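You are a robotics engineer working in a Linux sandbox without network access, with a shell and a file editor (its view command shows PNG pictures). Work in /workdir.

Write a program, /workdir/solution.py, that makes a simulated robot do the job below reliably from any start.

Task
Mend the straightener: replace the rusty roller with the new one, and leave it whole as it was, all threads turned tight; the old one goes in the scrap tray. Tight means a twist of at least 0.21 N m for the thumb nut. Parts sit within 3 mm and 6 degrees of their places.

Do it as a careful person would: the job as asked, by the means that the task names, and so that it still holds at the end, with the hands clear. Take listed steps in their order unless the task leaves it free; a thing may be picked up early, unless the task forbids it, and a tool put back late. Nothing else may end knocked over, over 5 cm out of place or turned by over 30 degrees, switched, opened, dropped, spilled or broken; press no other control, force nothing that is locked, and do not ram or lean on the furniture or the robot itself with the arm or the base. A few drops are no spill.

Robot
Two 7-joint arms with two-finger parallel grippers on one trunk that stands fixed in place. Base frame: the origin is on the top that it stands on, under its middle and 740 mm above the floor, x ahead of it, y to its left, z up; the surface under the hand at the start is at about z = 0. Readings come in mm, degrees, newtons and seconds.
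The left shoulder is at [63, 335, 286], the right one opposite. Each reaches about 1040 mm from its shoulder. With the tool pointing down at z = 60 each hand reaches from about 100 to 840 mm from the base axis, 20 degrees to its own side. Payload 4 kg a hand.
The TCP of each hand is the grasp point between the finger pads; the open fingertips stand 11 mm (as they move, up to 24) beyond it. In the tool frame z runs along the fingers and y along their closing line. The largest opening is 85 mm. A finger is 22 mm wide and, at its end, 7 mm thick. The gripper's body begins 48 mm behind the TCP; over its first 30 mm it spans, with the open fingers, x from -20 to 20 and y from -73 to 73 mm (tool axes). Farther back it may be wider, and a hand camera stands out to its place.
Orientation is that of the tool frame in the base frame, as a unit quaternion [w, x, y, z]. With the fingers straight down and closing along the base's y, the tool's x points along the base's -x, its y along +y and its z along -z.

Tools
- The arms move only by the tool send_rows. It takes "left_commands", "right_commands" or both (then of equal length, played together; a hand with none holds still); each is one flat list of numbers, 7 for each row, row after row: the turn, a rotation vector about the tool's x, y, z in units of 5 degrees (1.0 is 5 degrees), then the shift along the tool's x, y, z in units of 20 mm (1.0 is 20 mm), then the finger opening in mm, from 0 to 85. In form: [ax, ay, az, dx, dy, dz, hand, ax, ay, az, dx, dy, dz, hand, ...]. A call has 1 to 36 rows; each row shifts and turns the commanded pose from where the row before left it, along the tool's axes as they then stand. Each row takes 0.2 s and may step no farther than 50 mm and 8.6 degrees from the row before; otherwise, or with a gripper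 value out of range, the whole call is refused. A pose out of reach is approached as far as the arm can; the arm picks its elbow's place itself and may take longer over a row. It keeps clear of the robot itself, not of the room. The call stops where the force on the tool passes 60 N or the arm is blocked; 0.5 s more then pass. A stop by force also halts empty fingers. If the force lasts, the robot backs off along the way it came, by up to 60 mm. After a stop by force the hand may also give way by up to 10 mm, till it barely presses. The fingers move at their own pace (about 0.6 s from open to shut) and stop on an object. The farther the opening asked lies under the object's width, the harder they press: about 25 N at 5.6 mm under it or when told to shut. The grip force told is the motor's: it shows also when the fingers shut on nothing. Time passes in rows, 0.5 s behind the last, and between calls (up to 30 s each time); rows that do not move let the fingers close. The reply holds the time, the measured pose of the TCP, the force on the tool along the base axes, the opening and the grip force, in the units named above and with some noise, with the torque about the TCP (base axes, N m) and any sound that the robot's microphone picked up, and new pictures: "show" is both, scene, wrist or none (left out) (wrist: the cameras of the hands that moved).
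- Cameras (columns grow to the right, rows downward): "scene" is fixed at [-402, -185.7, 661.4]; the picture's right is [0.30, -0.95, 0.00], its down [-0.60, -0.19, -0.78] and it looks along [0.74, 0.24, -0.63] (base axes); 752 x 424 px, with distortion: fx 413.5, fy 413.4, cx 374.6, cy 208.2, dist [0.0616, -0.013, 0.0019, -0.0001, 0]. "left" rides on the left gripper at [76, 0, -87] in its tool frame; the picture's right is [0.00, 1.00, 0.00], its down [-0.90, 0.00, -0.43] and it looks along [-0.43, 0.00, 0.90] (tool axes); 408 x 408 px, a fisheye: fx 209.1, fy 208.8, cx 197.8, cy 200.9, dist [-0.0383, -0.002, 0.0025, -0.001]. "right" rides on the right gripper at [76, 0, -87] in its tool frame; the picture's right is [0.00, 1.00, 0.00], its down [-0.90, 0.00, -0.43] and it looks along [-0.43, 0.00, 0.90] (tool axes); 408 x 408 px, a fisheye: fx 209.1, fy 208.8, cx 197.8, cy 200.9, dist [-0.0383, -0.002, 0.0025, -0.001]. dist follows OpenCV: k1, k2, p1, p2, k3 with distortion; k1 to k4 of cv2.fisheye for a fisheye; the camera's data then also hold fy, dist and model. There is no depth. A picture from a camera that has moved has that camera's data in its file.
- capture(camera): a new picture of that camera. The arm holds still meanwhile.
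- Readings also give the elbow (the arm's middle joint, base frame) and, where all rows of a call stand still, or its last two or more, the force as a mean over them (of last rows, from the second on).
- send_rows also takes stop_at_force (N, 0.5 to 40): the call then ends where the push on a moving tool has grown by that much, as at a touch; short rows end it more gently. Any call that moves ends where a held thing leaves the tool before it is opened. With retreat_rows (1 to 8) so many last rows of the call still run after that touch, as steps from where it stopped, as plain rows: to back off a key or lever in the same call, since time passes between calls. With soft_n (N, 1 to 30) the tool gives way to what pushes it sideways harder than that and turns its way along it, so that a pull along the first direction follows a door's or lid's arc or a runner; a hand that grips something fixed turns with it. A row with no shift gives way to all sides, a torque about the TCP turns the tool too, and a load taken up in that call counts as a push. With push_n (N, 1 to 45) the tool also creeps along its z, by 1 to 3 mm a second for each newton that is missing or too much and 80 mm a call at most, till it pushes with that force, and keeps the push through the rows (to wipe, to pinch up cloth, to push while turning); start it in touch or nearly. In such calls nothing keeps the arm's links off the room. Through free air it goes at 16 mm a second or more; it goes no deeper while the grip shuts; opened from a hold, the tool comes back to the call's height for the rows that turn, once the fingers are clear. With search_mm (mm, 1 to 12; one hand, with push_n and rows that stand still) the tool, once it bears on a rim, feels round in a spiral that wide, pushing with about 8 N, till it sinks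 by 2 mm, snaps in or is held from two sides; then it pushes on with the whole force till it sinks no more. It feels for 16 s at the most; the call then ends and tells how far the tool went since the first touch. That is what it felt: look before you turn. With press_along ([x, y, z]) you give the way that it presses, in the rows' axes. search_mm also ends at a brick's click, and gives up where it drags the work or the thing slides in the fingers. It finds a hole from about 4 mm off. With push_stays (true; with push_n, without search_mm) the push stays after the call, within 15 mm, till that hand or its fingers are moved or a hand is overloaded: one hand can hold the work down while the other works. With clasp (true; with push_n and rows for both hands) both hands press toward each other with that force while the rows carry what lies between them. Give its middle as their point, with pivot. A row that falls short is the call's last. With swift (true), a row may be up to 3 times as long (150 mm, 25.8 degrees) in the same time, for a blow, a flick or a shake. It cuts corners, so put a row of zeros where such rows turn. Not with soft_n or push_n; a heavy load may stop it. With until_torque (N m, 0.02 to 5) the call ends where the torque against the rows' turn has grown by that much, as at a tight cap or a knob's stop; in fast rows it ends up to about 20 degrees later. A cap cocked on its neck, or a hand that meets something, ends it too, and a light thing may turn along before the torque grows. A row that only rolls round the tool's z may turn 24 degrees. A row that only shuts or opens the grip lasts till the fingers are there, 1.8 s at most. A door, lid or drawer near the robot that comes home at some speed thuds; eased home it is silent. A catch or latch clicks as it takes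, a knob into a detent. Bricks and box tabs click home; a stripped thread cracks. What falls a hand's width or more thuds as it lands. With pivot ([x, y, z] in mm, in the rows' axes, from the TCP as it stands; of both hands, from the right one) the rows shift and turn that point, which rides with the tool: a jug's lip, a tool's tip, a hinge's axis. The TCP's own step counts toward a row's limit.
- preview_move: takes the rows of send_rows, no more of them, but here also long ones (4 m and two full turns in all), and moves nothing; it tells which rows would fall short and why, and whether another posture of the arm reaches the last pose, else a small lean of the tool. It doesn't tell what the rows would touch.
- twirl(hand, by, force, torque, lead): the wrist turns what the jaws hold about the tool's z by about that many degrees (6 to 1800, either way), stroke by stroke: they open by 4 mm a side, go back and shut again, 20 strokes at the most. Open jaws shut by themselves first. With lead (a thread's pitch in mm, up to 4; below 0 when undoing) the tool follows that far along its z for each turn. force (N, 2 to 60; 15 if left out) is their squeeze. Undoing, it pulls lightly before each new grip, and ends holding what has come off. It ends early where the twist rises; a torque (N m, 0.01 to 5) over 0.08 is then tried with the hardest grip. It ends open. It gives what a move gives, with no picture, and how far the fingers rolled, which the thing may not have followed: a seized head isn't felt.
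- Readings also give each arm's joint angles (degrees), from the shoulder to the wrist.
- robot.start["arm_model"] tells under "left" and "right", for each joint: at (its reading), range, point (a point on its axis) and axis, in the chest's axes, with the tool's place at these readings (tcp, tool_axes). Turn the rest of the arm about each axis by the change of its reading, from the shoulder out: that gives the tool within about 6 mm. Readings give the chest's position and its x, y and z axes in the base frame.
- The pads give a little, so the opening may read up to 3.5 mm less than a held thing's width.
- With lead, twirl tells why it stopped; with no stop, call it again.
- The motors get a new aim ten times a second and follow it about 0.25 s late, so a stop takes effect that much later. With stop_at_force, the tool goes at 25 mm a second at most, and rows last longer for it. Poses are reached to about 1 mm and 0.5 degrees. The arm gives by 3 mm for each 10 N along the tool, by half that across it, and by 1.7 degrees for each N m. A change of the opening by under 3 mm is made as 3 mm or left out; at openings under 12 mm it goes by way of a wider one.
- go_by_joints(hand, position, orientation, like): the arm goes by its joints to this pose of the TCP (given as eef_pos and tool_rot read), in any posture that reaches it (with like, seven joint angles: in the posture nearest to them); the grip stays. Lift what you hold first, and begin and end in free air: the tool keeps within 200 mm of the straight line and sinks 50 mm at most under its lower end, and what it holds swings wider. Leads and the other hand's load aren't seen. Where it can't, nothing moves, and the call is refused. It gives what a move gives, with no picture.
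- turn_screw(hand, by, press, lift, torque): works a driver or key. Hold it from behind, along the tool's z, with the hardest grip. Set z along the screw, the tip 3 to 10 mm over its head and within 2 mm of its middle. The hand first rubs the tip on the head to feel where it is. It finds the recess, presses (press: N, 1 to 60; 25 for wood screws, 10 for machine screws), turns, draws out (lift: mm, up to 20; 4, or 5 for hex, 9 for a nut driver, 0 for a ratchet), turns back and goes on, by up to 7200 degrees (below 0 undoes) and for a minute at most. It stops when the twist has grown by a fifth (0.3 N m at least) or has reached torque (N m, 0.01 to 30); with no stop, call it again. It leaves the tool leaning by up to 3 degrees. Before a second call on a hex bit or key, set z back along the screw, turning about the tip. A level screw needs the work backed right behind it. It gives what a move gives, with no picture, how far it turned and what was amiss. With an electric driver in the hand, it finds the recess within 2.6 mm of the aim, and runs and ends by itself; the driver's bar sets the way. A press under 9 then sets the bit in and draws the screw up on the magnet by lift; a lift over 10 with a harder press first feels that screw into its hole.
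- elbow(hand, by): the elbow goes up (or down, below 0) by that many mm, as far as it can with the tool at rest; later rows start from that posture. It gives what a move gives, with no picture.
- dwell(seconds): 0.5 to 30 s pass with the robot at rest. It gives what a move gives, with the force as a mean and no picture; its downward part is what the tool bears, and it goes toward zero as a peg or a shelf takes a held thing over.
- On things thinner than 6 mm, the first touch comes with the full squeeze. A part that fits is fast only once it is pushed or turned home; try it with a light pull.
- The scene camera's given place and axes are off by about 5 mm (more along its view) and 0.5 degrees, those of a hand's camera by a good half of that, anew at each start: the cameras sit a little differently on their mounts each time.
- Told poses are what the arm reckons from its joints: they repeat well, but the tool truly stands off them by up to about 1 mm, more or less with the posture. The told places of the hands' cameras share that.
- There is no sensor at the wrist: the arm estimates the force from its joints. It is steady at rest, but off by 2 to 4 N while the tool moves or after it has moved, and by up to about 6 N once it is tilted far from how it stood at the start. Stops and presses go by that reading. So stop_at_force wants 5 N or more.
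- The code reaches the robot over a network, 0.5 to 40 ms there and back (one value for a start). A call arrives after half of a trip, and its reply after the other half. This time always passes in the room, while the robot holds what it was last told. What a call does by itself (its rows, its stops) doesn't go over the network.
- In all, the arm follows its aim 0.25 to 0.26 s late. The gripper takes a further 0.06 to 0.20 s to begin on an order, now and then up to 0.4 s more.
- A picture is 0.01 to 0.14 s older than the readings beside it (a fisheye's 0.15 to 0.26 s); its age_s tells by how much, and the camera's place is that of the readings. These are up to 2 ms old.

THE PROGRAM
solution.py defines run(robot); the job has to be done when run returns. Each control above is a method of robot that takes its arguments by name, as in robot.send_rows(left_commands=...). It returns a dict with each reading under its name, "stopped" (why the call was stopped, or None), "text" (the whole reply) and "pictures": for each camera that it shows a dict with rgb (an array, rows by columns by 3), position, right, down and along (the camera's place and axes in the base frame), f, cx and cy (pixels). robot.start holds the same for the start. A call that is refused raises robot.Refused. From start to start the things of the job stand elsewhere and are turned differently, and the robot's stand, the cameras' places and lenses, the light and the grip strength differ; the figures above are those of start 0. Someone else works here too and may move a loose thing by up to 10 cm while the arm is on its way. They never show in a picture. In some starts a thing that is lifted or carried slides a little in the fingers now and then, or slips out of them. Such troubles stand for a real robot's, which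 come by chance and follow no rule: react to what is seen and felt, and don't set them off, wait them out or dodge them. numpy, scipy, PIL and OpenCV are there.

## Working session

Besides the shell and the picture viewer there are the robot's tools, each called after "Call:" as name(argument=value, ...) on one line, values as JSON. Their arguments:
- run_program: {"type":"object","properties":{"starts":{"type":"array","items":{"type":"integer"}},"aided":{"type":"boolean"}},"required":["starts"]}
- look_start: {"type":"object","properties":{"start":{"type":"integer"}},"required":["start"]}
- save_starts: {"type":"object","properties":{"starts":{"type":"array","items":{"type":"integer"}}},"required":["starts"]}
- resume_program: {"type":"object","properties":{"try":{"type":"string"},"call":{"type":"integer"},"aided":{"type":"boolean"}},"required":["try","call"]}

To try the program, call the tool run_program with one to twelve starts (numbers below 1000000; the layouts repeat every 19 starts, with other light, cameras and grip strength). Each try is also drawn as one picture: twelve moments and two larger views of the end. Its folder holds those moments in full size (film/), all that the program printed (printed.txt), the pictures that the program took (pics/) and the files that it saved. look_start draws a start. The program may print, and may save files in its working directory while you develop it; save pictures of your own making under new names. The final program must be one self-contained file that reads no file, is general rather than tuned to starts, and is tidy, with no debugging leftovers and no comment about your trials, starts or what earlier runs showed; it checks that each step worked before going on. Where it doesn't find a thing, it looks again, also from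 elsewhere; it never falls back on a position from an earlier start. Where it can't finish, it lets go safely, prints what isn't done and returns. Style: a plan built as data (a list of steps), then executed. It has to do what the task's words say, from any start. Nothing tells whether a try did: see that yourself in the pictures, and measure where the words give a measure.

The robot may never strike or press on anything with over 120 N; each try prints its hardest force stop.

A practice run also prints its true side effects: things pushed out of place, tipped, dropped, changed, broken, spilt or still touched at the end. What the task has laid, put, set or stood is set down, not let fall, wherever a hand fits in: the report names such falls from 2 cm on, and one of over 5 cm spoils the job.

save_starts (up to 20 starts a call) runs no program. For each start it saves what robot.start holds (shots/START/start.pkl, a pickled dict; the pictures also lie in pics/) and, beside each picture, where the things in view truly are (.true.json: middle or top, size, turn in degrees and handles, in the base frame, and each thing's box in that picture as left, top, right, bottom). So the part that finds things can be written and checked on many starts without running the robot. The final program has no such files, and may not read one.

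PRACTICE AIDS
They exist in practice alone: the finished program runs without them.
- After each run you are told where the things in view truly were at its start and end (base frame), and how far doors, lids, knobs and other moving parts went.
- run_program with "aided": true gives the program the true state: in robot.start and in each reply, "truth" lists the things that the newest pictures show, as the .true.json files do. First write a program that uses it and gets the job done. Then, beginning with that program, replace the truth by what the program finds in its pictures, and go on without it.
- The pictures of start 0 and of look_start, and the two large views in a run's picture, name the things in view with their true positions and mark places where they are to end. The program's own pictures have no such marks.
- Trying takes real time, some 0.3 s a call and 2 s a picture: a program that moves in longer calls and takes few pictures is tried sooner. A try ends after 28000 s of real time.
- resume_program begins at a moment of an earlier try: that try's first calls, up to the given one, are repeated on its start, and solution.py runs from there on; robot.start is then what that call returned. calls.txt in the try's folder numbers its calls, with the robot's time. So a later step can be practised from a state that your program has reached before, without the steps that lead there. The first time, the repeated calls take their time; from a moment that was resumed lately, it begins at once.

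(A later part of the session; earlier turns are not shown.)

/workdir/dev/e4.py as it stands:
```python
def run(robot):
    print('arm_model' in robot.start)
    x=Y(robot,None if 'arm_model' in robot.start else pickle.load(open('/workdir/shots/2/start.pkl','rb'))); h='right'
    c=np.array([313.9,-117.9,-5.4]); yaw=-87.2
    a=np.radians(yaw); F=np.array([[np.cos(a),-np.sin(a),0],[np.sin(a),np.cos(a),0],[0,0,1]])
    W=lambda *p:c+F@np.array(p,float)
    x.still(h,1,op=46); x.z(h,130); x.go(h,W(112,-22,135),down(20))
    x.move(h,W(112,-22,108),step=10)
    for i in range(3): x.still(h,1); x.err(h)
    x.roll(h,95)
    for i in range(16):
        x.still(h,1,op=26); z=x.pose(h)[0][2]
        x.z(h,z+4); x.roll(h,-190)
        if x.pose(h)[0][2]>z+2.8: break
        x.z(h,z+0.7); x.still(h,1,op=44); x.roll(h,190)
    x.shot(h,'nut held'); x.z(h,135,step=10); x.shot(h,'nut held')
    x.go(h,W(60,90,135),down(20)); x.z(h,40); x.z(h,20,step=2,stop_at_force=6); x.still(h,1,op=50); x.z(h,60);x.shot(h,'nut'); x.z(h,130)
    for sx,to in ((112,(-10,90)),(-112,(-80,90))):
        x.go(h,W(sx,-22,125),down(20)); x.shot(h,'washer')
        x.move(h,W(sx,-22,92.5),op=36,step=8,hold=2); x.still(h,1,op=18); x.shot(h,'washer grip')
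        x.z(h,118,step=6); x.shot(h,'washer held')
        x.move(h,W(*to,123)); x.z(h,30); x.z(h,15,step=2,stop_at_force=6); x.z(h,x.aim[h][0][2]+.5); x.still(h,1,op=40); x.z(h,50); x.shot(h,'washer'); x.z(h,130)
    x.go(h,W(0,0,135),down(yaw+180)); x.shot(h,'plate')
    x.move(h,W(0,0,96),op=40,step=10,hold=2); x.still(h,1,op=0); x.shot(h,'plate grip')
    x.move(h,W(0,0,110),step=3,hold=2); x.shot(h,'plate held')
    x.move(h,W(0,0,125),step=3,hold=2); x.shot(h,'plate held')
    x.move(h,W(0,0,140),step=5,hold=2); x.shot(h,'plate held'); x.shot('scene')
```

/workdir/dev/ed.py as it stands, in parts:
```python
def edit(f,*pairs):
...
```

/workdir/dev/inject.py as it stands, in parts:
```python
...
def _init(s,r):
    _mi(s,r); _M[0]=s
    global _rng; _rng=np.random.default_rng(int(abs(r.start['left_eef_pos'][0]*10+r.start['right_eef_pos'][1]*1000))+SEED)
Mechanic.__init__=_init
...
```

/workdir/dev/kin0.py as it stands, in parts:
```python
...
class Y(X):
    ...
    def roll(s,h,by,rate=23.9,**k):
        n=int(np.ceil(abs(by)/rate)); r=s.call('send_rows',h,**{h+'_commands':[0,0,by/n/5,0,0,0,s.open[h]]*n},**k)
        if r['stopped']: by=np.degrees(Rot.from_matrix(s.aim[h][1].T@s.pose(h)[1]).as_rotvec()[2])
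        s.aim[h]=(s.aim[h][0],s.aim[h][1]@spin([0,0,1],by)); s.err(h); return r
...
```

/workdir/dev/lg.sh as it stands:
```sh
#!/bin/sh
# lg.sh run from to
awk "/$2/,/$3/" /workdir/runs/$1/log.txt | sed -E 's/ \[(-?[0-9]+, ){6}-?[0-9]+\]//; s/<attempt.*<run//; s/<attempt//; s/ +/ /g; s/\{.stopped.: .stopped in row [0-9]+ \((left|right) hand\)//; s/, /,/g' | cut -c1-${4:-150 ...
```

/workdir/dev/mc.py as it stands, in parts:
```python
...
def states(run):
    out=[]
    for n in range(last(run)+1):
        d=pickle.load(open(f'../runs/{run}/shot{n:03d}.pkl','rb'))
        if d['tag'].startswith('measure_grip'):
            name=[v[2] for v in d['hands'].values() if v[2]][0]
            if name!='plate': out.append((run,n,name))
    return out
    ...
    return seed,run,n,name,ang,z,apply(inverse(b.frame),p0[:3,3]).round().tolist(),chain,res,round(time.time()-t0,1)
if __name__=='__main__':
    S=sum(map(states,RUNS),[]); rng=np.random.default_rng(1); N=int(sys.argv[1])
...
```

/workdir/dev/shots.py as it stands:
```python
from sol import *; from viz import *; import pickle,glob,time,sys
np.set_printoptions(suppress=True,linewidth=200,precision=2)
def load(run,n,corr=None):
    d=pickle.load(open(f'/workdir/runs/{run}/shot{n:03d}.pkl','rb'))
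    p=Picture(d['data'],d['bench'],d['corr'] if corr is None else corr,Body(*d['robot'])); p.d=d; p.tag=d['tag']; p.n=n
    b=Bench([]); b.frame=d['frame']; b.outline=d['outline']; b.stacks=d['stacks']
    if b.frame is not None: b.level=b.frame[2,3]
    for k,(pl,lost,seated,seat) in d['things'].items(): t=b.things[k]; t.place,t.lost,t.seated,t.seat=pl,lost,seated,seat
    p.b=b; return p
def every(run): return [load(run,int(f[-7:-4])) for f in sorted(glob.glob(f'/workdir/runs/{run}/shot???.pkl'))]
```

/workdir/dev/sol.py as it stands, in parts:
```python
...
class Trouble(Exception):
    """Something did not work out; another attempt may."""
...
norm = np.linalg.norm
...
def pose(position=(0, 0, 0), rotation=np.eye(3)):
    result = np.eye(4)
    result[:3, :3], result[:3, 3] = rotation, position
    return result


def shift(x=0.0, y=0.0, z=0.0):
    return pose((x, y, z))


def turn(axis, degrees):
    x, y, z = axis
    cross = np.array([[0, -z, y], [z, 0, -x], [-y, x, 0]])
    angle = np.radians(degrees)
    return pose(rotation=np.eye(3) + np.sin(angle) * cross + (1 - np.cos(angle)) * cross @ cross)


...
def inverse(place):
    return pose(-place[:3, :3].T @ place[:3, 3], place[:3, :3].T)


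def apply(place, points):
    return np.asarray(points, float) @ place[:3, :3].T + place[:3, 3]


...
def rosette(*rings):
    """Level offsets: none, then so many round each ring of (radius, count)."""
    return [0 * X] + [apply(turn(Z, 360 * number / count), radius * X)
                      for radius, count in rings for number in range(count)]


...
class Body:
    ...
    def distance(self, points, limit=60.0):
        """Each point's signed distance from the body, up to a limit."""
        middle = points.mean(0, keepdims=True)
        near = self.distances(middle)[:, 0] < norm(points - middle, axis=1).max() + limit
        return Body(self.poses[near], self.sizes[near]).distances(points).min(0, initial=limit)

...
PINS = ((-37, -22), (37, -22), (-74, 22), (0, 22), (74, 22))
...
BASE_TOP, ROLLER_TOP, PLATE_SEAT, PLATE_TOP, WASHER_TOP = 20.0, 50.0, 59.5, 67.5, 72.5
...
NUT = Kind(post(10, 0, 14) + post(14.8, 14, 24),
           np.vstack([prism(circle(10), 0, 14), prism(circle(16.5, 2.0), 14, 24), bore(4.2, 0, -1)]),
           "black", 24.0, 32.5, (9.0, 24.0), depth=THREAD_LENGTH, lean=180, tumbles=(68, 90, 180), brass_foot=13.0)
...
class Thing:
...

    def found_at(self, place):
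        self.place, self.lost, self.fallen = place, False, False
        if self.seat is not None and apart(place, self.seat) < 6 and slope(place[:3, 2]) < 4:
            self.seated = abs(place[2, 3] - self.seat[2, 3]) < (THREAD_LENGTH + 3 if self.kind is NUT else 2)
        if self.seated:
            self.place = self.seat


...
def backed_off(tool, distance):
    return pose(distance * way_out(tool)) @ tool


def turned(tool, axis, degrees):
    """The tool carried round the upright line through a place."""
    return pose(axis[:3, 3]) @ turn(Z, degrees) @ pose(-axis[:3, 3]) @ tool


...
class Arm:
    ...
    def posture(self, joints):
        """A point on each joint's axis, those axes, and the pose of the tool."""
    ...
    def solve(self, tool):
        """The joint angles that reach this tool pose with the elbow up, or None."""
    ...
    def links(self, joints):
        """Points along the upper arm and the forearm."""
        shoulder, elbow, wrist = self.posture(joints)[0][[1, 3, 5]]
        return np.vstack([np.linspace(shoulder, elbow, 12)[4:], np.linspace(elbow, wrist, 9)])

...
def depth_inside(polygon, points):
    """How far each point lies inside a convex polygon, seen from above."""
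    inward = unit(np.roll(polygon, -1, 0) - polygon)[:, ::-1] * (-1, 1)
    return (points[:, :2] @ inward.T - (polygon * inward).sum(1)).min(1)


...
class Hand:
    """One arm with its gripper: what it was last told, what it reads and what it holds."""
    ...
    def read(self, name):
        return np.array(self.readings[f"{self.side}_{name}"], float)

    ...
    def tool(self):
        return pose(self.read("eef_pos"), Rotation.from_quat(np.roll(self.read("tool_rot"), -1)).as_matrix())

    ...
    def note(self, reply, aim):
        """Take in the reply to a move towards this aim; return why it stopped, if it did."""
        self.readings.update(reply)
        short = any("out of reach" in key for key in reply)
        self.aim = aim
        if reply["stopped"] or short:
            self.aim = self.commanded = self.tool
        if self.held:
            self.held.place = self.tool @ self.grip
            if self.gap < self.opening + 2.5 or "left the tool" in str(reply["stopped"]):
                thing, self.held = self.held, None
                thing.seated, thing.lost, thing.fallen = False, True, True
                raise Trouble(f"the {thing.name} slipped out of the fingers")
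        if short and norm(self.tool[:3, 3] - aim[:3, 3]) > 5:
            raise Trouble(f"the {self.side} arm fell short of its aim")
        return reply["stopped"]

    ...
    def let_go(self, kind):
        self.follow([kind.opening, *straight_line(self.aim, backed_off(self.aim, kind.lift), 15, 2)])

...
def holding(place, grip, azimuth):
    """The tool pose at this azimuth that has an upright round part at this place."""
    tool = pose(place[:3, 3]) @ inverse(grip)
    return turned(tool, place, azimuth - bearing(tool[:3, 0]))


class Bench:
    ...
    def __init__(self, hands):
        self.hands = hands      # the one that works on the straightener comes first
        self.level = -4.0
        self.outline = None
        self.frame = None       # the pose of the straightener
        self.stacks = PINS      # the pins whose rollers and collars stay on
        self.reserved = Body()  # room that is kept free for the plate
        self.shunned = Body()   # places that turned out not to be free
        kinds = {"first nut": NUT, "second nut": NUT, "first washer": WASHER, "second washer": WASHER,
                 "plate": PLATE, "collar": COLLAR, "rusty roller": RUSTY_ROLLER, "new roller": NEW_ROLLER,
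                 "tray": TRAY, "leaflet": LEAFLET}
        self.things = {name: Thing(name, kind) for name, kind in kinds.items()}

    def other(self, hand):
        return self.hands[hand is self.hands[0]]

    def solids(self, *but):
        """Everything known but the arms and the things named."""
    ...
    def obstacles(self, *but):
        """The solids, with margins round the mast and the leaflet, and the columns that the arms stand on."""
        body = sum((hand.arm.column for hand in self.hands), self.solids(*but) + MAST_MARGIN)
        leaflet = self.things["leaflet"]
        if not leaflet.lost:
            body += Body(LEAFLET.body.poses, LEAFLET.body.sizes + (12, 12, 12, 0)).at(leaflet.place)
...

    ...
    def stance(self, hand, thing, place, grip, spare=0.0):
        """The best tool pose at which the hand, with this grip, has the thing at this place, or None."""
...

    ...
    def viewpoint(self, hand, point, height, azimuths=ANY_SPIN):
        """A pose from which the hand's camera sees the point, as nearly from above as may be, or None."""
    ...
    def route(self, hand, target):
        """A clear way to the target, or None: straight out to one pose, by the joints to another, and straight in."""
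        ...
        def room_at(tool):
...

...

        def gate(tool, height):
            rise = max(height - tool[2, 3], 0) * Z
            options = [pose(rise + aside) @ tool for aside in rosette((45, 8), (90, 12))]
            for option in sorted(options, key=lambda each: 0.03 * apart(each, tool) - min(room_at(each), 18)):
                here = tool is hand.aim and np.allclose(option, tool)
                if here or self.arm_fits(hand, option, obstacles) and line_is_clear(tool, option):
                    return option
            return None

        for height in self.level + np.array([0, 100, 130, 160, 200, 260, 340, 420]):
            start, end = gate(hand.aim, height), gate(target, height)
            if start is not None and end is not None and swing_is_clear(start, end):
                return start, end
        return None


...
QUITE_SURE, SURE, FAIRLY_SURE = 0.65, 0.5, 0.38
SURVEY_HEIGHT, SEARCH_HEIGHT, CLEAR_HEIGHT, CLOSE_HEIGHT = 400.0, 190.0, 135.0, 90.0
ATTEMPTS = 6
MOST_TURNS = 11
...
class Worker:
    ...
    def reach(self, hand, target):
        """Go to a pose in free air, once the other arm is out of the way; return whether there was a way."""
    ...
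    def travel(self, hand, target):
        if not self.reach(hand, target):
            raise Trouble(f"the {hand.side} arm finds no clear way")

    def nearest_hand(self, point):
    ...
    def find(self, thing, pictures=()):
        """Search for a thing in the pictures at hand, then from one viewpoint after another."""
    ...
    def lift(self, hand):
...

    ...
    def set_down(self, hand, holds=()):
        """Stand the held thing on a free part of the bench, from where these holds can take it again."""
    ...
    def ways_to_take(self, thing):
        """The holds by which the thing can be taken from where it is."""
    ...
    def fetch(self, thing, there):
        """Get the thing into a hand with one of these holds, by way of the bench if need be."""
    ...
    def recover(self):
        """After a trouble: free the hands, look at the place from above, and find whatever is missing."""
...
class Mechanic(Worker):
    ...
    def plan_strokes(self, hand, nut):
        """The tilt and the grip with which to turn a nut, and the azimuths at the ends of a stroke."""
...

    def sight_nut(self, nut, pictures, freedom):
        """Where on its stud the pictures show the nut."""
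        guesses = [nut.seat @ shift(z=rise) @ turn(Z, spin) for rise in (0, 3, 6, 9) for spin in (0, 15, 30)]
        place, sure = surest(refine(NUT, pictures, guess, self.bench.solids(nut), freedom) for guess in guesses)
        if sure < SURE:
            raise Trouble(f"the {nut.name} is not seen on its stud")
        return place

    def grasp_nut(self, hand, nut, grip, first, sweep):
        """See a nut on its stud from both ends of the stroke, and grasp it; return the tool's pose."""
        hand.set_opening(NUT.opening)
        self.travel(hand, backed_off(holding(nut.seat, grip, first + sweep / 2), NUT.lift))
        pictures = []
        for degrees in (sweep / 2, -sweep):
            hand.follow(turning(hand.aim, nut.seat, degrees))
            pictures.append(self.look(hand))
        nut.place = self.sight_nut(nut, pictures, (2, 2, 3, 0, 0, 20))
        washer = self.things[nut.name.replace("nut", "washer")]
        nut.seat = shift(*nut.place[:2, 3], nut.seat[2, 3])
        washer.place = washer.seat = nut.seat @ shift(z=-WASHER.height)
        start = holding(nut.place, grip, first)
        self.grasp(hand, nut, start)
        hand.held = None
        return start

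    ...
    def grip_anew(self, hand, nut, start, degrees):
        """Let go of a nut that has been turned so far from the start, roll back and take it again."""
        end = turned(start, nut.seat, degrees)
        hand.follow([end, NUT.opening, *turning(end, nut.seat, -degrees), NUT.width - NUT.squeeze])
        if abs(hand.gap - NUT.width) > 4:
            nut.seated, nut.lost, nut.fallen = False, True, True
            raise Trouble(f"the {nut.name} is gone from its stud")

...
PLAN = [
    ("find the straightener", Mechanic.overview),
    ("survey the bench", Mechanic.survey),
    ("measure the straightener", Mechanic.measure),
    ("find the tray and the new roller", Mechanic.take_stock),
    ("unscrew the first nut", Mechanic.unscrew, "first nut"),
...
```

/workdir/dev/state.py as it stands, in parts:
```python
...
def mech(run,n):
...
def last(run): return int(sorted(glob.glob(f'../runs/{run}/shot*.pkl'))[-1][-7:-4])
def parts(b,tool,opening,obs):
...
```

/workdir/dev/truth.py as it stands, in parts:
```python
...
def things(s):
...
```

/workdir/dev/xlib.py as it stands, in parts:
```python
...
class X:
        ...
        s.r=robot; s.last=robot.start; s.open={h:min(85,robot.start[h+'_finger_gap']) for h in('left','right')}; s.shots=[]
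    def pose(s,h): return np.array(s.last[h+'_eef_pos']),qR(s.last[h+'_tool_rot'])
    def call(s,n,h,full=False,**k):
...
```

Call:
run_program(starts=[22,24,25,28,29,30,31,34,36,37], aided=true)

```text
start 22: the program ran to its end; ended at 1093 s after 430 calls; force stops 0; side effects: none; picture: runs/027_start22/film.png
truly, at the start (base frame, mm): roller middle [249.0, -112.0, 32.0], turned -98.0 degrees; roller middle [238.0, -185.0, 32.0], turned -98.0 degrees; roller middle [228.0, -259.0, 32.0], turned -98.0 degrees; roller middle [116.0, -260.0, 12.0], turned -12.0 degrees; roller middle [190.0, -216.0, 32.0], turned -98.0 degrees; bridge plate middle [217.0, -182.0, 74.0], turned -98.0 degrees; black washer middle [212.0, -68.0, 67.0], turned -98.0 degrees; black washer middle [179.0, -290.0, 67.0], turned -98.0 degrees; thumb nut middle [211.0, -68.0, 85.0], turned 6.0 degrees; thumb nut middle [179.0, -290.0, 84.0], turned 39.0 degrees; rusty roller middle [200.0, -142.0, 32.0], turned -98.0 degrees; scrap top [217.0, 104.0, 1.0], turned -127.0 degrees; leaflet middle [519.0, -313.0, 130.0], turned -103.0 degrees
truly, at the end (base frame, mm): roller middle [200.0, -142.0, 32.0], turned -119.0 degrees; roller middle [190.0, -216.0, 32.0], turned -98.0 degrees; bridge plate middle [216.0, -183.0, 74.0], turned -98.0 degrees; black washer middle [211.0, -68.0, 67.0], turned -82.0 degrees; black washer middle [178.0, -290.0, 67.0], turned -98.0 degrees; thumb nut middle [211.0, -68.0, 84.0], turned -10.0 degrees; thumb nut middle [179.0, -290.0, 84.0], turned -32.0 degrees; rusty roller middle [218.0, 105.0, 16.0], turned -54.0 degrees; scrap top [217.0, 104.0, 1.0], turned -127.0 degrees
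The straightener is mended.
cpu 32.2

start 24: the program ran to its end; ended at 1136 s after 430 calls; force stops 0; side effects: none; picture: runs/027_start24/film.png
truly, at the start (base frame, mm): roller middle [561.0, 70.0, 25.0], turned -170.0 degrees; roller middle [488.0, 57.0, 25.0], turned -170.0 degrees; roller middle [415.0, 43.0, 25.0], turned -170.0 degrees; roller middle [249.0, -97.0, 5.0], turned 172.0 degrees; roller middle [443.0, 93.0, 25.0], turned -170.0 degrees; bridge plate middle [484.0, 78.0, 67.0], turned -170.0 degrees; black washer middle [590.0, 120.0, 61.0], turned -170.0 degrees; black washer middle [370.0, 80.0, 61.0], turned -170.0 degrees; thumb nut middle [590.0, 120.0, 78.0], turned -163.0 degrees; thumb nut middle [370.0, 80.0, 77.0], turned -170.0 degrees; rusty roller middle [516.0, 107.0, 25.0], turned -170.0 degrees; scrap top [856.0, 185.0, -6.0], turned -172.0 degrees; leaflet middle [485.0, -214.0, 123.0], turned -166.0 degrees
truly, at the end (base frame, mm): roller middle [561.0, 70.0, 25.0], turned -170.0 degrees; roller middle [488.0, 57.0, 25.0], turned -170.0 degrees; roller middle [415.0, 43.0, 25.0], turned -170.0 degrees; roller middle [517.0, 107.0, 25.0], turned 155.0 degrees; roller middle [443.0, 93.0, 25.0], turned -170.0 degrees; bridge plate middle [484.0, 78.0, 67.0], turned -170.0 degrees; black washer middle [590.0, 121.0, 60.0], turned -170.0 degrees; black washer middle [370.0, 81.0, 60.0], turned -170.0 degrees; thumb nut middle [590.0, 120.0, 77.0], turned 0.0 degrees; thumb nut middle [370.0, 80.0, 77.0], turned -174.0 degrees; rusty roller middle [858.0, 184.0, 9.0], turned 180.0 degrees; scrap top [856.0, 185.0, -6.0], turned -172.0 degrees; leaflet middle [485.0, -214.0, 123.0], turned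 -166.0 degrees
The straightener is mended.
cpu 34.3

start 25: the program ran to its end; ended at 1169 s after 440 calls; force stops 0; side effects: none; picture: runs/027_start25/film.png
truly, at the start (base frame, mm): roller middle [246.0, 80.0, 26.0], turned -104.0 degrees; bronze collar middle [246.0, 80.0, 45.0], turned -104.0 degrees; roller middle [228.0, 8.0, 26.0], turned -104.0 degrees; bronze collar middle [228.0, 8.0, 45.0], turned -104.0 degrees; roller middle [209.0, -64.0, 26.0], turned -104.0 degrees; bronze collar middle [209.0, -64.0, 45.0], turned -104.0 degrees; roller middle [127.0, -218.0, 6.0], turned 180.0 degrees; roller middle [176.0, -17.0, 26.0], turned -104.0 degrees; bridge plate middle [206.0, 13.0, 67.0], turned -104.0 degrees; black washer middle [213.0, 127.0, 61.0], turned -104.0 degrees; black washer middle [157.0, -90.0, 61.0], turned -104.0 degrees; thumb nut middle [213.0, 127.0, 77.0], turned -104.0 degrees; thumb nut middle [157.0, -90.0, 78.0], turned 53.0 degrees; rusty roller middle [194.0, 55.0, 26.0], turned -104.0 degrees; scrap top [377.0, 292.0, -5.0], turned -83.0 degrees; leaflet middle [536.0, -33.0, 123.0], turned -108.0 degrees
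truly, at the end (base frame, mm): roller middle [246.0, 80.0, 26.0], turned -104.0 degrees; roller middle [228.0, 8.0, 26.0], turned -104.0 degrees; roller middle [209.0, -64.0, 26.0], turned -104.0 degrees; roller middle [194.0, 55.0, 26.0], turned 146.0 degrees; roller middle [176.0, -17.0, 26.0], turned -104.0 degrees; bridge plate middle [206.0, 13.0, 67.0], turned -104.0 degrees; black washer middle [212.0, 128.0, 61.0], turned -105.0 degrees; black washer middle [156.0, -89.0, 61.0], turned -104.0 degrees; thumb nut middle [213.0, 127.0, 77.0], turned -77.0 degrees; thumb nut middle [157.0, -90.0, 77.0], turned 67.0 degrees; rusty roller middle [377.0, 295.0, 10.0], turned -112.0 degrees; scrap top [377.0, 292.0, -5.0], turned -83.0 degrees
The straightener is mended.
cpu 56.6

start 28: the program ran to its end; ended at 1219 s after 448 calls; force stops 0; side effects: none; picture: runs/027_start28/film.png
truly, at the start (base frame, mm): roller middle [334.0, 111.0, 27.0], turned -131.0 degrees; roller middle [285.0, 55.0, 27.0], turned -131.0 degrees; roller middle [236.0, 0.0, 27.0], turned -131.0 degrees; roller middle [75.0, -69.0, 7.0], turned -12.0 degrees; roller middle [228.0, 56.0, 27.0], turned -131.0 degrees; bridge plate middle [269.0, 69.0, 68.0], turned -131.0 degrees; black washer middle [178.0, 0.0, 62.0], turned -131.0 degrees; thumb nut middle [326.0, 168.0, 79.0], turned -17.0 degrees; thumb nut middle [178.0, 0.0, 79.0], turned -32.0 degrees; rusty roller middle [277.0, 112.0, 27.0], turned -131.0 degrees; scrap top [523.0, 135.0, -4.0], turned -151.0 degrees; leaflet middle [443.0, -240.0, 124.0], turned -130.0 degrees; scrap tray middle [523.0, 135.0, 9.0], turned -151.0 degrees
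truly, at the end (base frame, mm): roller middle [334.0, 111.0, 27.0], turned -131.0 degrees; roller middle [285.0, 55.0, 27.0], turned -131.0 degrees; roller middle [236.0, 0.0, 27.0], turned -131.0 degrees; roller middle [276.0, 112.0, 27.0], turned 128.0 degrees; roller middle [228.0, 56.0, 27.0], turned -131.0 degrees; bridge plate middle [269.0, 70.0, 69.0], turned -131.0 degrees; black washer middle [178.0, 0.0, 62.0], turned -90.0 degrees; thumb nut middle [326.0, 168.0, 78.0], turned -2.0 degrees; thumb nut middle [178.0, 0.0, 78.0], turned -172.0 degrees; rusty roller middle [525.0, 135.0, 11.0], turned -138.0 degrees; scrap top [523.0, 135.0, -4.0], turned -151.0 degrees; leaflet middle [443.0, -240.0, 124.0], turned -130.0 degrees
While trying to put the collar back: the collar slipped out of the fingers
While trying to put the second washer back: the second washer slipped out of the fingers
The straightener is mended.
cpu 41.5

start 29: the program ran to its end; ended at 1071 s after 422 calls; force stops 0; side effects: none; picture: runs/027_start29/film.png
truly, at the start (base frame, mm): roller middle [338.0, -85.0, 31.0], turned -91.0 degrees; roller middle [337.0, -159.0, 31.0], turned -91.0 degrees; roller middle [336.0, -233.0, 31.0], turned -91.0 degrees; roller middle [148.0, -140.0, 11.0], turned -83.0 degrees; roller middle [292.0, -196.0, 31.0], turned -91.0 degrees; bridge plate middle [315.0, -159.0, 73.0], turned -91.0 degrees; black washer middle [294.0, -47.0, 67.0], turned -91.0 degrees; black washer middle [291.0, -271.0, 67.0], turned -91.0 degrees; thumb nut middle [294.0, -47.0, 83.0], turned -91.0 degrees; thumb nut middle [291.0, -271.0, 85.0], turned -168.0 degrees; rusty roller middle [293.0, -122.0, 31.0], turned -91.0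 degrees; scrap top [426.0, 212.0, 0.0], turned -120.0 degrees; leaflet middle [611.0, -122.0, 129.0], turned -95.0 degrees; scrap tray middle [426.0, 212.0, 14.0], turned -120.0 degrees
truly, at the end (base frame, mm): roller middle [338.0, -85.0, 31.0], turned -91.0 degrees; roller middle [337.0, -159.0, 31.0], turned -91.0 degrees; roller middle [336.0, -233.0, 31.0], turned -91.0 degrees; roller middle [293.0, -121.0, 31.0], turned -11.0 degrees; roller middle [292.0, -196.0, 31.0], turned -91.0 degrees; bridge plate middle [315.0, -159.0, 73.0], turned -91.0 degrees; black washer middle [294.0, -46.0, 67.0], turned -94.0 degrees; black washer middle [291.0, -270.0, 67.0], turned -89.0 degrees; thumb nut middle [294.0, -47.0, 83.0], turned -67.0 degrees; thumb nut middle [291.0, -271.0, 83.0], turned -37.0 degrees; rusty roller middle [426.0, 216.0, 15.0], turned -14.0 degrees; scrap top [426.0, 212.0, 0.0], turned -120.0 degrees
The straightener is mended.
cpu 32.4

start 30: the program ran to its end; ended at 1076 s after 388 calls; force stops 0; side effects: none; picture: runs/027_start30/film.png
truly, at the start (base frame, mm): roller middle [285.0, 170.0, 27.0], turned -105.0 degrees; roller middle [266.0, 98.0, 27.0], turned -105.0 degrees; roller middle [247.0, 27.0, 27.0], turned -105.0 degrees; roller middle [111.0, 18.0, 7.0], turned 75.0 degrees; roller middle [214.0, 73.0, 27.0], turned -105.0 degrees; bridge plate middle [245.0, 104.0, 69.0], turned -105.0 degrees; black washer middle [252.0, 218.0, 63.0], turned -105.0 degrees; black washer middle [195.0, 1.0, 63.0], turned -105.0 degrees; thumb nut middle [252.0, 218.0, 79.0], turned -105.0 degrees; thumb nut middle [195.0, 1.0, 80.0], turned 4.0 degrees; rusty roller middle [233.0, 145.0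, 27.0], turned -105.0 degrees; scrap top [353.0, 371.0, -4.0], turned -101.0 degrees; leaflet middle [506.0, 9.0, 125.0], turned -86.0 degrees; scrap tray middle [353.0, 371.0, 10.0], turned -101.0 degrees
truly, at the end (base frame, mm): roller middle [285.0, 170.0, 27.0], turned -105.0 degrees; roller middle [266.0, 98.0, 27.0], turned -105.0 degrees; roller middle [247.0, 27.0, 27.0], turned -105.0 degrees; roller middle [232.0, 145.0, 27.0], turned 141.0 degrees; roller middle [214.0, 73.0, 27.0], turned -105.0 degrees; bridge plate middle [244.0, 104.0, 69.0], turned -105.0 degrees; black washer middle [251.0, 218.0, 63.0], turned -105.0 degrees; black washer middle [194.0, 1.0, 63.0], turned -44.0 degrees; thumb nut middle [252.0, 218.0, 79.0], turned -94.0 degrees; thumb nut middle [195.0, 1.0, 79.0], turned -56.0 degrees; rusty roller middle [353.0, 371.0, 11.0], turned 49.0 degrees; scrap top [353.0, 371.0, -4.0], turned -101.0 degrees
The straightener is mended.
cpu 33.2

start 31: the program ran to its end; ended at 604 s after 216 calls; force stops 0; side effects: none; picture: runs/027_start31/film.png
truly, at the start (base frame, mm): roller middle [227.0, 72.0, 30.0], turned -75.0 degrees; roller middle [246.0, 0.0, 30.0], turned -75.0 degrees; roller middle [265.0, -72.0, 30.0], turned -75.0 degrees; roller middle [99.0, -215.0, 10.0], turned -155.0 degrees; roller middle [213.0, -47.0, 30.0], turned -75.0 degrees; bridge plate middle [224.0, -6.0, 71.0], turned -75.0 degrees; black washer middle [175.0, 97.0, 65.0], turned -75.0 degrees; black washer middle [232.0, -120.0, 65.0], turned -75.0 degrees; thumb nut middle [175.0, 97.0, 81.0], turned -75.0 degrees; thumb nut middle [232.0, -120.0, 81.0], turned -75.0 degrees; rusty roller middle [194.0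, 25.0, 30.0], turned -75.0 degrees; scrap top [255.0, 354.0, -1.0], turned -60.0 degrees; leaflet middle [481.0, 52.0, 127.0], turned -79.0 degrees; scrap tray middle [255.0, 354.0, 12.0], turned -60.0 degrees
truly, at the end (base frame, mm): roller middle [227.0, 72.0, 30.0], turned -75.0 degrees; bronze collar middle [227.0, 72.0, 49.0], turned -75.0 degrees; roller middle [246.0, 0.0, 30.0], turned -75.0 degrees; bronze collar middle [246.0, 0.0, 49.0], turned -75.0 degrees; roller middle [265.0, -72.0, 30.0], turned -75.0 degrees; bronze collar middle [265.0, -72.0, 49.0], turned -75.0 degrees; roller middle [99.0, -215.0, 10.0], turned -155.0 degrees; bronze collar middle [408.0, 312.0, -1.0], turned 90.0 degrees; roller middle [213.0, -47.0, 30.0], turned -75.0 degrees; bronze collar middle [213.0, -47.0, 49.0], turned -75.0 degrees; bridge plate middle [304.0, -273.0, 12.0], turned -30.0 degrees; black washer middle [329.0, 7.0, -3.0], turned -30.0 degrees; black washer middle [353.0, -129.0, -3.0], turned -30.0 degrees; thumb nut middle [304.0, 87.0, 8.0], turned -78.0 degrees; thumb nut middle [150.0, -113.0, 8.0], turned 146.0 degrees; rusty roller middle [255.0, 357.0, 14.0], turned -105.0 degrees
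While trying to fit the new roller: the left arm finds no clear way
While trying to fit the new roller: the left arm finds no clear way
While trying to fit the new roller: the left arm finds no clear way
While trying to fit the new roller: the left arm finds no clear way
While trying to fit the new roller: the left arm finds no clear way
While trying to fit the new roller: the left arm finds no clear way
Not done: fit the new roller; put the collar back; put the plate back; put the first washer back; put the second washer back; scre
cpu 39.5

start 34: the program ran to its end; ended at 1226 s after 497 calls; force stops 0; side effects: none; picture: runs/027_start34/film.png
truly, at the start (base frame, mm): roller middle [408.0, 228.0, 29.0], turned -143.0 degrees; roller middle [348.0, 184.0, 29.0], turned -143.0 degrees; roller middle [289.0, 140.0, 29.0], turned -143.0 degrees; roller middle [103.0, 92.0, 9.0], turned 153.0 degrees; roller middle [293.0, 197.0, 29.0], turned -143.0 degrees; bridge plate middle [335.0, 201.0, 71.0], turned -143.0 degrees; black washer middle [412.0, 286.0, 64.0], turned -143.0 degrees; black washer middle [232.0, 152.0, 64.0], turned -143.0 degrees; thumb nut middle [412.0, 286.0, 80.0], turned -143.0 degrees; thumb nut middle [232.0, 152.0, 82.0], turned 53.0 degrees; rusty roller middle [352.0, 241.0, 29.0], turned -143.0 degrees; scrap top [612.0, 426.0, -2.0], turned -139.0 degrees; leaflet middle [476.0, 38.0, 127.0], turned -127.0 degrees; scrap tray middle [612.0, 426.0, 11.0], turned -139.0 degrees
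truly, at the end (base frame, mm): roller middle [408.0, 228.0, 29.0], turned -143.0 degrees; bronze collar middle [408.0, 228.0, 48.0], turned -143.0 degrees; roller middle [348.0, 184.0, 29.0], turned -143.0 degrees; bronze collar middle [348.0, 184.0, 48.0], turned -143.0 degrees; roller middle [289.0, 140.0, 29.0], turned -143.0 degrees; bronze collar middle [289.0, 140.0, 48.0], turned -143.0 degrees; roller middle [352.0, 241.0, 29.0], turned -178.0 degrees; roller middle [293.0, 197.0, 29.0], turned -143.0 degrees; bridge plate middle [336.0, 202.0, 71.0], turned -144.0 degrees; black washer middle [413.0, 286.0, 64.0], turned 169.0 degrees; black washer middle [232.0, 152.0, 64.0], turned -142.0 degrees; thumb nut middle [412.0, 286.0, 80.0], turned 57.0 degrees; thumb nut middle [232.0, 152.0, 80.0], turned 28.0 degrees; rusty roller middle [611.0, 424.0, 13.0], turned -168.0 degrees; scrap top [612.0, 426.0, -2.0], turned -139.0 degrees
While trying to fit the new roller: the new roller slipped out of the fingers
While trying to fit the new roller: the right arm met something
The straightener is mended.
cpu 51.2

start 36: the program ran to its end; ended at 1068 s after 384 calls; force stops 0; side effects: none; picture: runs/027_start36/film.png
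truly, at the start (base frame, mm): roller middle [470.0, 83.0, 34.0], turned -168.0 degrees; roller middle [397.0, 68.0, 34.0], turned -168.0 degrees; roller middle [325.0, 53.0, 34.0], turned -168.0 degrees; roller middle [387.0, 204.0, 14.0], turned 104.0 degrees; roller middle [352.0, 104.0, 34.0], turned -168.0 degrees; bronze collar middle [352.0, 104.0, 53.0], turned -168.0 degrees; bridge plate middle [393.0, 89.0, 76.0], turned -168.0 degrees; black washer middle [498.0, 134.0, 69.0], turned -168.0 degrees; black washer middle [279.0, 88.0, 69.0], turned -168.0 degrees; thumb nut middle [498.0, 134.0, 85.0], turned -168.0 degrees; thumb nut middle [279.0, 88.0, 87.0], turned -127.0 degrees; rusty roller middle [425.0, 118.0, 34.0], turned -168.0 degrees; scrap top [673.0, 170.0, 3.0], turned -136.0 degrees; leaflet middle [402.0, -151.0, 131.0], turned 175.0 degrees; scrap tray middle [673.0, 170.0, 16.0], turned -136.0 degrees
truly, at the end (base frame, mm): roller middle [470.0, 83.0, 34.0], turned -168.0 degrees; bronze collar middle [470.0, 83.0, 53.0], turned -168.0 degrees; roller middle [397.0, 68.0, 34.0], turned -168.0 degrees; bronze collar middle [397.0, 68.0, 53.0], turned -168.0 degrees; roller middle [325.0, 53.0, 34.0], turned -168.0 degrees; bronze collar middle [325.0, 53.0, 53.0], turned -168.0 degrees; roller middle [424.0, 119.0, 34.0], turned 53.0 degrees; bronze collar middle [424.0, 118.0, 53.0], turned -163.0 degrees; roller middle [352.0, 104.0, 34.0], turned -168.0 degrees; bridge plate middle [393.0, 90.0, 76.0], turned -168.0 degrees; thumb nut middle [498.0, 134.0, 85.0], turned -167.0 degrees; thumb nut middle [279.0, 88.0, 85.0], turned -150.0 degrees; rusty roller middle [669.0, 166.0, 18.0], turned 166.0 degrees; scrap top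 [673.0, 170.0, 3.0], turned -136.0 degrees; leaflet middle [402.0, -151.0, 131.0], turned 175.0 degrees
The straightener is mended.
cpu 32.3

start 37: the program ran to its end; ended at 1057 s after 383 calls; force stops 0; side effects: none; picture: runs/027_start37/film.png
truly, at the start (base frame, mm): roller middle [314.0, -59.0, 31.0], turned -89.0 degrees; roller middle [315.0, -133.0, 31.0], turned -89.0 degrees; roller middle [316.0, -207.0, 31.0], turned -89.0 degrees; roller middle [227.0, -353.0, 11.0], turned 55.0 degrees; roller middle [271.0, -170.0, 31.0], turned -89.0 degrees; bridge plate middle [293.0, -133.0, 73.0], turned -89.0 degrees; black washer middle [270.0, -21.0, 66.0], turned -89.0 degrees; black washer middle [272.0, -245.0, 66.0], turned -89.0 degrees; thumb nut middle [270.0, -21.0, 83.0], turned -89.0 degrees; thumb nut middle [272.0, -245.0, 85.0], turned -145.0 degrees; rusty roller middle [271.0, -96.0, 31.0], turned -89.0 degrees; scrap top [442.0, 201.0, 0.0], turned -54.0 degrees; leaflet middle [591.0, -204.0, 129.0], turned -96.0 degrees; scrap tray middle [442.0, 201.0, 14.0], turned -54.0 degrees
truly, at the end (base frame, mm): roller middle [314.0, -59.0, 31.0], turned -89.0 degrees; roller middle [315.0, -133.0, 31.0], turned -89.0 degrees; roller middle [316.0, -207.0, 31.0], turned -89.0 degrees; roller middle [271.0, -96.0, 31.0], turned 37.0 degrees; roller middle [271.0, -170.0, 31.0], turned -89.0 degrees; bridge plate middle [293.0, -134.0, 73.0], turned -89.0 degrees; black washer middle [270.0, -21.0, 66.0], turned -91.0 degrees; black washer middle [271.0, -245.0, 66.0], turned -89.0 degrees; thumb nut middle [270.0, -21.0, 83.0], turned -53.0 degrees; thumb nut middle [272.0, -245.0, 83.0], turned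 -8.0 degrees; rusty roller middle [443.0, 201.0, 15.0], turned -13.0 degrees; scrap top [442.0, 201.0, 0.0], turned -54.0 degrees
The straightener is mended.
cpu 55.5
```

```bash
cd /workdir/dev && ./lg.sh 027_start34 "STEP fit the new" "met something" 260 | tail -24; grep -A5 "met something" ../runs/027_start34/log.txt | cut -c1-150; echo; ./lg.sh 027_start31 "STEP fit the new" "STEP free" 160 | head -12
```

```text
STEP fit the new roller
 #205 552.1 r se set_opening<take [406.3,-130.0,499.6] [-0.2,-0.2,-0.1] -0.1 54.5 
 #206 555.0 l go go<park [405.9,529.5,500.2] [0.3,-0.2,0.4] -0.02 54.1 
 #207 558.7 r go go<reach [101.4,96.3,95.2] [-0.1,1.5,1.3] -0.06 54.5 
 shot 34 right approach<take<fetch<fit
 near steel moved [ 1.16 -3.12 0. ] sure 0.87
 sight new roller True [102.5 93.59 -4.9 ] err [-0.5 1.59 1.1 ] tilt 0/0
 #210 560.6 r se move<feel [102.3,93.9,95.9] [-0.8,1.2,1.9] -0.14 54.5 
 #211 564.5 r se feel<grasp [102.5,93.4,26.3] [1.3,2.1,1.5] -0.13 54.5 
 #212 566.1 r se set_opening<grasp [102.6,93.3,26.3] [1.5,2.0,1.8] -0.14 39.6 
 #213 569.8 r se lift<take [102.2,93.3,96.1] [0.0,2.0,1.8] -0.29 31.5 : the held thing left the tool; the commanded pose is now the measured one'}
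While trying to fit the new roller: the new roller slipped out of the fingers
 #214 570.4 r se move<free_hands [102.3,93.4,111.4] [-0.6,0.1,0.6] -0.37 32.0 : the held thing left the tool; the commanded pose is now the measured one'}
 #215 571.5 r se recoil<move [102.6,93.5,96.2] [0.4,1.5,1.6] -0.3 32.0 
While trying to fit the new roller: the right arm met something
While trying to fit the new roller: the right arm met something
  #216 572.4 r se move<free_hands [102.7, 92.5, 130.9] [-0.2, 2.6, 1.7] -0.32 32.0 [82, 28, -2, 106, 1, 46, 2] 
  #217 573.7 r go go<reach [101.8, 93.9, 185.0] [-0.6, 1.1, 1.5] -0.07 32.0 [85, 23, 1, 101, 0, 56, 6] 
  shot 35 right recover<attempt<attempt<run
    search new roller True [35] (array([84.42, 85.55,  0.  ]), 0) sure 0.80 cpu 17.0
  #220 596.2 r go go<reach [129.1, 85.7, 115.0] [0.5, 1.0, 1.1] -0.09 32.0 [78, 30, -4, 107, 2, 44, 79] 

STEP fit the new roller
 #209 584.0 l se set_opening<take [406.6,530.2,499.6] [-2.0,-2.1,-1.6] -0.18 53.6 
 #210 586.1 r se move<go [256.2,312.6,254.8] [-0.1,0.7,-1.8] 0.0 54.5 
 #211 590.9 r go go<park [435.4,-467.1,499.8] [-1.3,-0.4,0.1] 0.03 54.5 
While trying to fit the new roller: the left arm finds no clear way
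 #212 593.5 r go go<park [435.5,-466.8,500.2] [-1.2,-0.4,0.2] 0.05 54.5 
While trying to fit the new roller: the left arm finds no clear way
 #213 596.3 r go go<park [435.5,-466.7,500.2] [-1.2,-0.5,0.3] 0.05 54.5 
While trying to fit the new roller: the left arm finds no clear way
 #214 599.0 r go go<park [435.5,-466.7,500.2] [-1.2,-0.4,0.3] 0.05 54.5 
While trying to fit the new roller: the left arm finds no clear way
 #215 601.5 r go go<park [435.5,-466.8,500.2] [-1.2,-0.4,0.3] 0.05 54.5 
```

```bash
cd /workdir/dev && cat > t.py <<'E'
from state import *
run='027_start31'; m=mech(run,last(run)); b=m.bench; t=b.things['new roller']
print([h.side for h in m.hands],t.place[:3,3])
L=open(f'../runs/{run}/log.txt').read().split('\n')
for h,n in((x,'#209' if x.side=='left' else '#212') for x in m.hands):
    l=[l for l in L if n+' ' in l][0]; j=np.array(eval(re.findall(r'\[[-\d, ]+\]',l)[0]),float)
    h.readings[h.side+'_joint angles']=j; h.readings[h.side+'_finger_gap']=54; h.aim=h.arm.posture(j)[2]; h.opening=54; print(h.side,j)
H=m.ways_to_take(t)
for k in sorted(H):
    h,g=H[k]; tool=backed_off(b.stance(h,t,t.place,g),70); obs=b.obstacles()+b.other(h).body; j=h.arm.solve(tool)
    print(k,h.side,tool[:3,3].round(),j.round(),parts(b,tool,54,obs),obs.distance(h.arm.links(j)).min(),b.route(h,tool) is not None)
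    if k==min(H):
        for height in (0,100,130,160,200,260,340,420):
            o=shift(z=max(height-tool[2,3],0))@tool; j=h.arm.solve(o); print('  ',height,parts(b,o,54,obs),j is not None and obs.distance(h.arm.links(j)).min())
E
python3 t.py
```

```text
['left', 'right'] [  97.84 -221.12   -5.7 ]
left [-26.   6.   5.  65.  -1.  99.   1.]
right [-17.   7.   5.  65.  -1.  99.   1.]
(8, -8, 0) left [  99. -220.   97.] [  82.   43.    0.   85.  -10.   50. -104.] [34.69 20.2  15.17 91.33] 60.0 False
   0 [34.69 20.2  15.17 91.33] 60.0
   100 [34.69 20.2  15.17 94.5 ] 60.0
   130 [ 34.69  20.2   15.17 124.5 ] 60.0
   160 [ 34.69  20.2   15.17 154.5 ] 60.0
   200 [ 34.69  20.2   15.17 194.5 ] 60.0
   260 [ 34.69  20.2   15.17 254.5 ] 60.0
   340 [ 34.69  17.87  15.17 334.5 ] 60.0
   420 [ 36.76  13.85  15.17 414.5 ] 60.0
(15, -15, 0) left [ 117. -211.   95.] [ 76.  42.   0.  89. -20.  47. -91.] [50.28 41.68 39.1  88.89] 60.0 False
(15, 15, 0) left [  88. -202.   95.] [ 91.  36.   0. 101.  15.  30. -42.] [47.01 22.21 36.91 88.89] 60.0 False
(30, -30, 0) left [ 138. -211.   89.] [ 65.  49.   0.  82. -34.  60. -59.] [51.43 50.02 61.62 81.66] 60.0 False
(30, 30, 0) left [  99. -179.   89.] [ 83.  32.   0. 123.  40.  -6. -33.] [51.43 56.   81.78 81.66] 60.0 True
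(45, -45, 0) left [ 155. -207.   76.] [ 58.  57.   0.  78. -45.  70. -45.] [49.66 42.62 88.26 70.16] 60.0 False
(45, 45, 0) left [  99. -163.   76.] [ 81.  40.   0. 139.  11. -44.  -0.] [ 49.66  28.56 112.76  70.16] 60.0 True
(65, -30, 0) right [ 110. -181.   89.] [ 72.  29.   0. 131.   1.  50.   1.] [51.43 56.   83.94 81.66] 60.0 True
(80, -45, 0) right [ 155. -207.   76.] [ 29.  42.   0. 125. -13.  58.  -4.] [49.66 42.62 88.26 70.16] 60.0 True
```

```bash
cd /workdir/dev && cat > e.py <<'E'
from ed import edit
edit('60_bench.py',
("        def gate(tool, height):","        def gate(tool, height, ample):"),
("rosette((45, 8), (90, 12))]","rosette((45, 8), (90, 12), (150, 12))]"),
("min(room_at(each), 18)","min(room_at(each), ample)"),
("""        for height in self.level + np.array([0, 100, 130, 160, 200, 260, 340, 420]):
            start, end = gate(hand.aim, height), gate(target, height)
""","""        for ample, height in itertools.product((18, 50), (0, 100, 130, 160, 200, 260, 340, 420)):
            start, end = (gate(tool, self.level + height, ample) for tool in (hand.aim, target))
"""))
edit('50_hand.py',
("""        if short and norm(""","""        if "left the tool" in str(reply["stopped"]):
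            raise Trouble(f"the {self.side} hand has lost its hold")
        if short and norm("""))
edit('70_job.py',
("ATTEMPTS = 6","ATTEMPTS = 8"),
("""        if not self.reach(hand, target):
            raise Trouble(f"the {hand.side} arm finds no clear way")
""",'''        """Reach the target, by way of the space over the straightener if need be."""
        if not self.reach(hand, target):
            self.reach(hand, self.bench.viewpoint(hand, self.bench.frame[:3, 3], SEARCH_HEIGHT))
            if not self.reach(hand, target):
                raise Trouble(f"the {hand.side} arm finds no clear way")
'''),
("""        if sure < SURE:
            raise Trouble(f"the {nut.name} is not seen on its stud")""","""        if sure < SURE:
            nut.went_missing()
            raise Trouble(f"the {nut.name} is not seen on its stud")"""),
("            nut.seated, nut.lost, nut.fallen = False, True, True\n","            nut.went_missing()\n"))
edit('50_hand.py',("                thing.seated, thing.lost, thing.fallen = False, True, True\n","                thing.went_missing()\n"))
edit('20_things.py',("    def found_at(self, place):","""    def went_missing(self):
        self.seated, self.lost, self.fallen = False, True, True

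    def found_at(self, place):"""))
E
python3 e.py; ./build.sh sol.py; python3 t.py | grep "^(" | awk '{print $1,$2,$4,$NF}' | tr '\n' ';'
cat > mc2.py <<'E'
# dry run of the plan's moves, with things moved at random
from state import *
from multiprocessing import Pool
import collections,sol
RUNS=[os.path.basename(r) for r in sorted(glob.glob('../runs/02[5-9]_*')+glob.glob('../runs/0[3-9]*'))if glob.glob(r+'/shot020.pkl')]
def put(h,tool,j=None):
    j=h.arm.solve(tool) if j is None else j
    if j is None: raise Trouble('out of reach')
    h.aim=h.commanded=tool; R=h.readings; s=h.side
    R[s+'_joint angles']=j; R[s+'_eef_pos']=tool[:3,3]; R[s+'_tool_rot']=np.roll(Rotation.from_matrix(tool[:3,:3]).as_quat(),1)
    if h.held: h.held.place=tool@h.grip
def follow(h,steps,**k):
    for s in steps:
        if np.ndim(s)==0: h.opening=s; h.readings[h.side+'_finger_gap']=s
    P=[s for s in steps if np.ndim(s)]
    if P: put(h,P[-1])
    return False
Hand.follow=follow; Hand.swing=lambda h,t,j:put(h,t,j); Hand.feel=lambda h,t,**k:put(h,t) or 0.0
class Dry(Mechanic):
    def look(s,h): return None
    def notice_moves(s,p): return False
    def measure_grip(s,h): return None
    def sight(s,t,p):
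        b=s.bench
        if not t.seated and sys._getframe(1).f_code.co_name in('approach','scrap') and t.name in s.moves:
            s.moves.remove(t.name); so=b.solids(t)+s.hands[0].arm.column+s.hands[1].arm.column
            for i in range(30):
                pl=pose(apply(turn(Z,s.rng.uniform(0,360)),s.rng.uniform(50,100)*X))@t.place; pts=apply(pl,t.kind.skin)
                if so.distance(pts).min()>CLEAR and depth_inside(b.outline,pts).min()>30: t.place=pl; s.log.append((t.name,apply(inverse(b.frame),pl[:3,3])[:2].round().tolist(),round(so.distance(pts).min()))); break
        return True
    def grasp(s,h,t,tool):
        put(h,tool); h.readings[h.side+'_finger_gap']=t.kind.width; h.opening=t.kind.width-8; h.held,h.grip=t,inverse(tool)@t.place
    def sight_nut(s,n,*a): return n.seat
    def unscrew(s,name):
        n,h=s.things[name],s.hands[0]; _,g,f,l=s.plan_strokes(h,n); st=s.grasp_nut(h,n,g,f,l-f); h.held=n; put(h,backed_off(turned(st,n.seat,l-f),12)); s.lift(h); s.set_down(h)
    def screw_on(s,name):
        n,h=s.things[name],s.hands[0]; t,g,l,f=s.plan_strokes(h,n); s.fetch(n,{(abs(t),t,0):(h,g)}); s.travel(h,backed_off(holding(n.seat,g,(f+l)/2),28)); put(h,holding(n.seat,g,f)); h.held=None; n.seated=True; n.place=n.seat; h.let_go(NUT)
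    def lower_onto_seat(s,h,tool,*a,**k): put(h,tool)
    def find_rust(s):
        b=s.bench; s.travel(s.hands[0],b.viewpoint(s.hands[0],b.frame[:3,3],150)); b.stacks=PINS[1:]
        for name,z in(('rusty roller',BASE_TOP),('collar',ROLLER_TOP)): t=s.things[name]; t.place=t.seat=b.frame@shift(*PINS[0],z); t.seated,t.lost=True,False
        s.things['new roller'].seat=s.things['rusty roller'].seat
CLEAR=float(os.environ.get('CLEAR',15))
def one(a,keep=False):
    seed,run=a; n=next(n for n in range(40) if 'grasp_nut' in pickle.load(open(f'../runs/{run}/shot{n:03d}.pkl','rb'))['tag'])
    m=mech(run,n); m.__class__=Dry; m.rng=rng=np.random.default_rng(seed); m.log=[]; t0=time.time()
    m.moves=list(rng.choice(['first nut','second nut','first washer','second washer','plate','collar','new roller','new roller','tray'],2))
    t=m.things['new roller']; t.place=shift(*rng.normal(0,3,2))@t.place; m.hands[1].parked=True
    res='ok'
    for title,f,*arg in PLAN[4:]:
        try: getattr(m,f.__name__)(*arg)
        except Trouble as e: res=f'{title}: {e}'; break
    return m if keep else (seed,run,int(run[9:])%19,res,m.log,round(time.time()-t0))
if __name__=='__main__':
    a,b=map(int,sys.argv[1:3]); T=[]
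    for r in Pool(2).imap_unordered(one,[(i,RUNS[i%len(RUNS)]) for i in range(a,b)]):
        T.append(r[-1])
        if r[3]!='ok': print(*r,flush=True)
    print(len(T),'done',np.percentile(T,[50,90,100]))
E
OMP_NUM_THREADS=1 timeout 500 python3 mc2.py 0 32
```

```text
(8, -8, left True;(15, -15, left True;(15, 15, left True;(30, -30, left True;(30, 30, left True;(45, -45, left True;(45, 45, left True;(65, -30, right True;(80, -45, right True;3 025_start14 14 fit the new roller: the new roller is out of the hand's reach [('new roller', [281.0, 40.0], 60)] 9
4 025_start15 15 unscrew the first nut: out of reach [] 0
13 026_start22 3 put the rusty roller in the scrap tray: the hand can't bring the rusty roller there [('tray', [-329.0, -51.0], 40)] 7
15 026_start24 5 put the rusty roller in the scrap tray: the hand can't bring the rusty roller there [('tray', [-464.0, -43.0], 39)] 8
18 026_start27 8 put the rusty roller in the scrap tray: the hand can't bring the rusty roller there [('tray', [-366.0, 4.0], 40)] 7
19 026_start32 13 put the second washer back: the second washer is out of the hand's reach [('collar', [-230.0, 395.0], 60), ('second washer', [295.0, 32.0], 49)] 16
29 027_start34 15 unscrew the first nut: out of reach [] 0
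32 done [19. 22. 23.]
```

```bash
cd /workdir/dev && python3 - <<'E'
s=open('mc2.py').read()
s=s.replace("if j is None: raise Trouble('out of reach')","if j is None: j=h.joints")
s=s.replace("    def measure_grip(s,h)","    def find(s,t,p=()): t.lost=False\n    def measure_grip(s,h)")
s=s.replace("""        try: getattr(m,f.__name__)(*arg)
        except Trouble as e: res=f'{title}: {e}'; break
""","""        E=[]
        for i in range(3):
            try:
                if i: m.recover()
                getattr(m,f.__name__)(*arg); break
            except Trouble as e: E.append(str(e))
        else: res=f'{title}: {list(dict.fromkeys(E))}'; break
""")
open('mc2.py','w').write(s)
E
cat moved.py | head -30; python3 moved.py 2>&1 | tail -30; (OMP_NUM_THREADS=1 timeout 3000 python3 mc2.py 0 192 > mc2.txt 2>&1 &) ; sleep 570; cat mc2.txt
```

```text
import pickle,glob,sys,numpy as np
# list jumps of things in the truth between shots
for run in sys.argv[1:]:
    seen=[]
    for f in sorted(glob.glob(f'/workdir/runs/{run}/shot???.pkl')):
        d=pickle.load(open(f,'rb'))
        if d['frame'] is None or d['things']['new roller'][0] is None: continue
        P=np.array([v[0][:2,3] for v in d['things'].values() if v[0] is not None])
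        for t in d['truth'] or []:
            if 'centre' not in t or t['foot_top_z'][0]>d['frame'][2,3]+15 and t['name'] in('roller','bronze collar','rusty roller'): continue
            c=np.array(t['centre'][:2])
            if np.linalg.norm(P-c,axis=1).min()>(8 if t['name'] not in('leaflet','scrap tray') else 14) and not any(np.linalg.norm(c-s)<4 for s in seen):
                seen.append(c); print(run,f[-7:-4],d['tag'][:30],t['name'],t['centre'],t['yaw'],t['tilt'],t['foot_top_z'])
36 025_start15 15 put the second washer back: ["the second washer is out of the hand's reach", 'no hand can take the second washer'] [('second washer', [50.0, -304.0], 19)] 17
```

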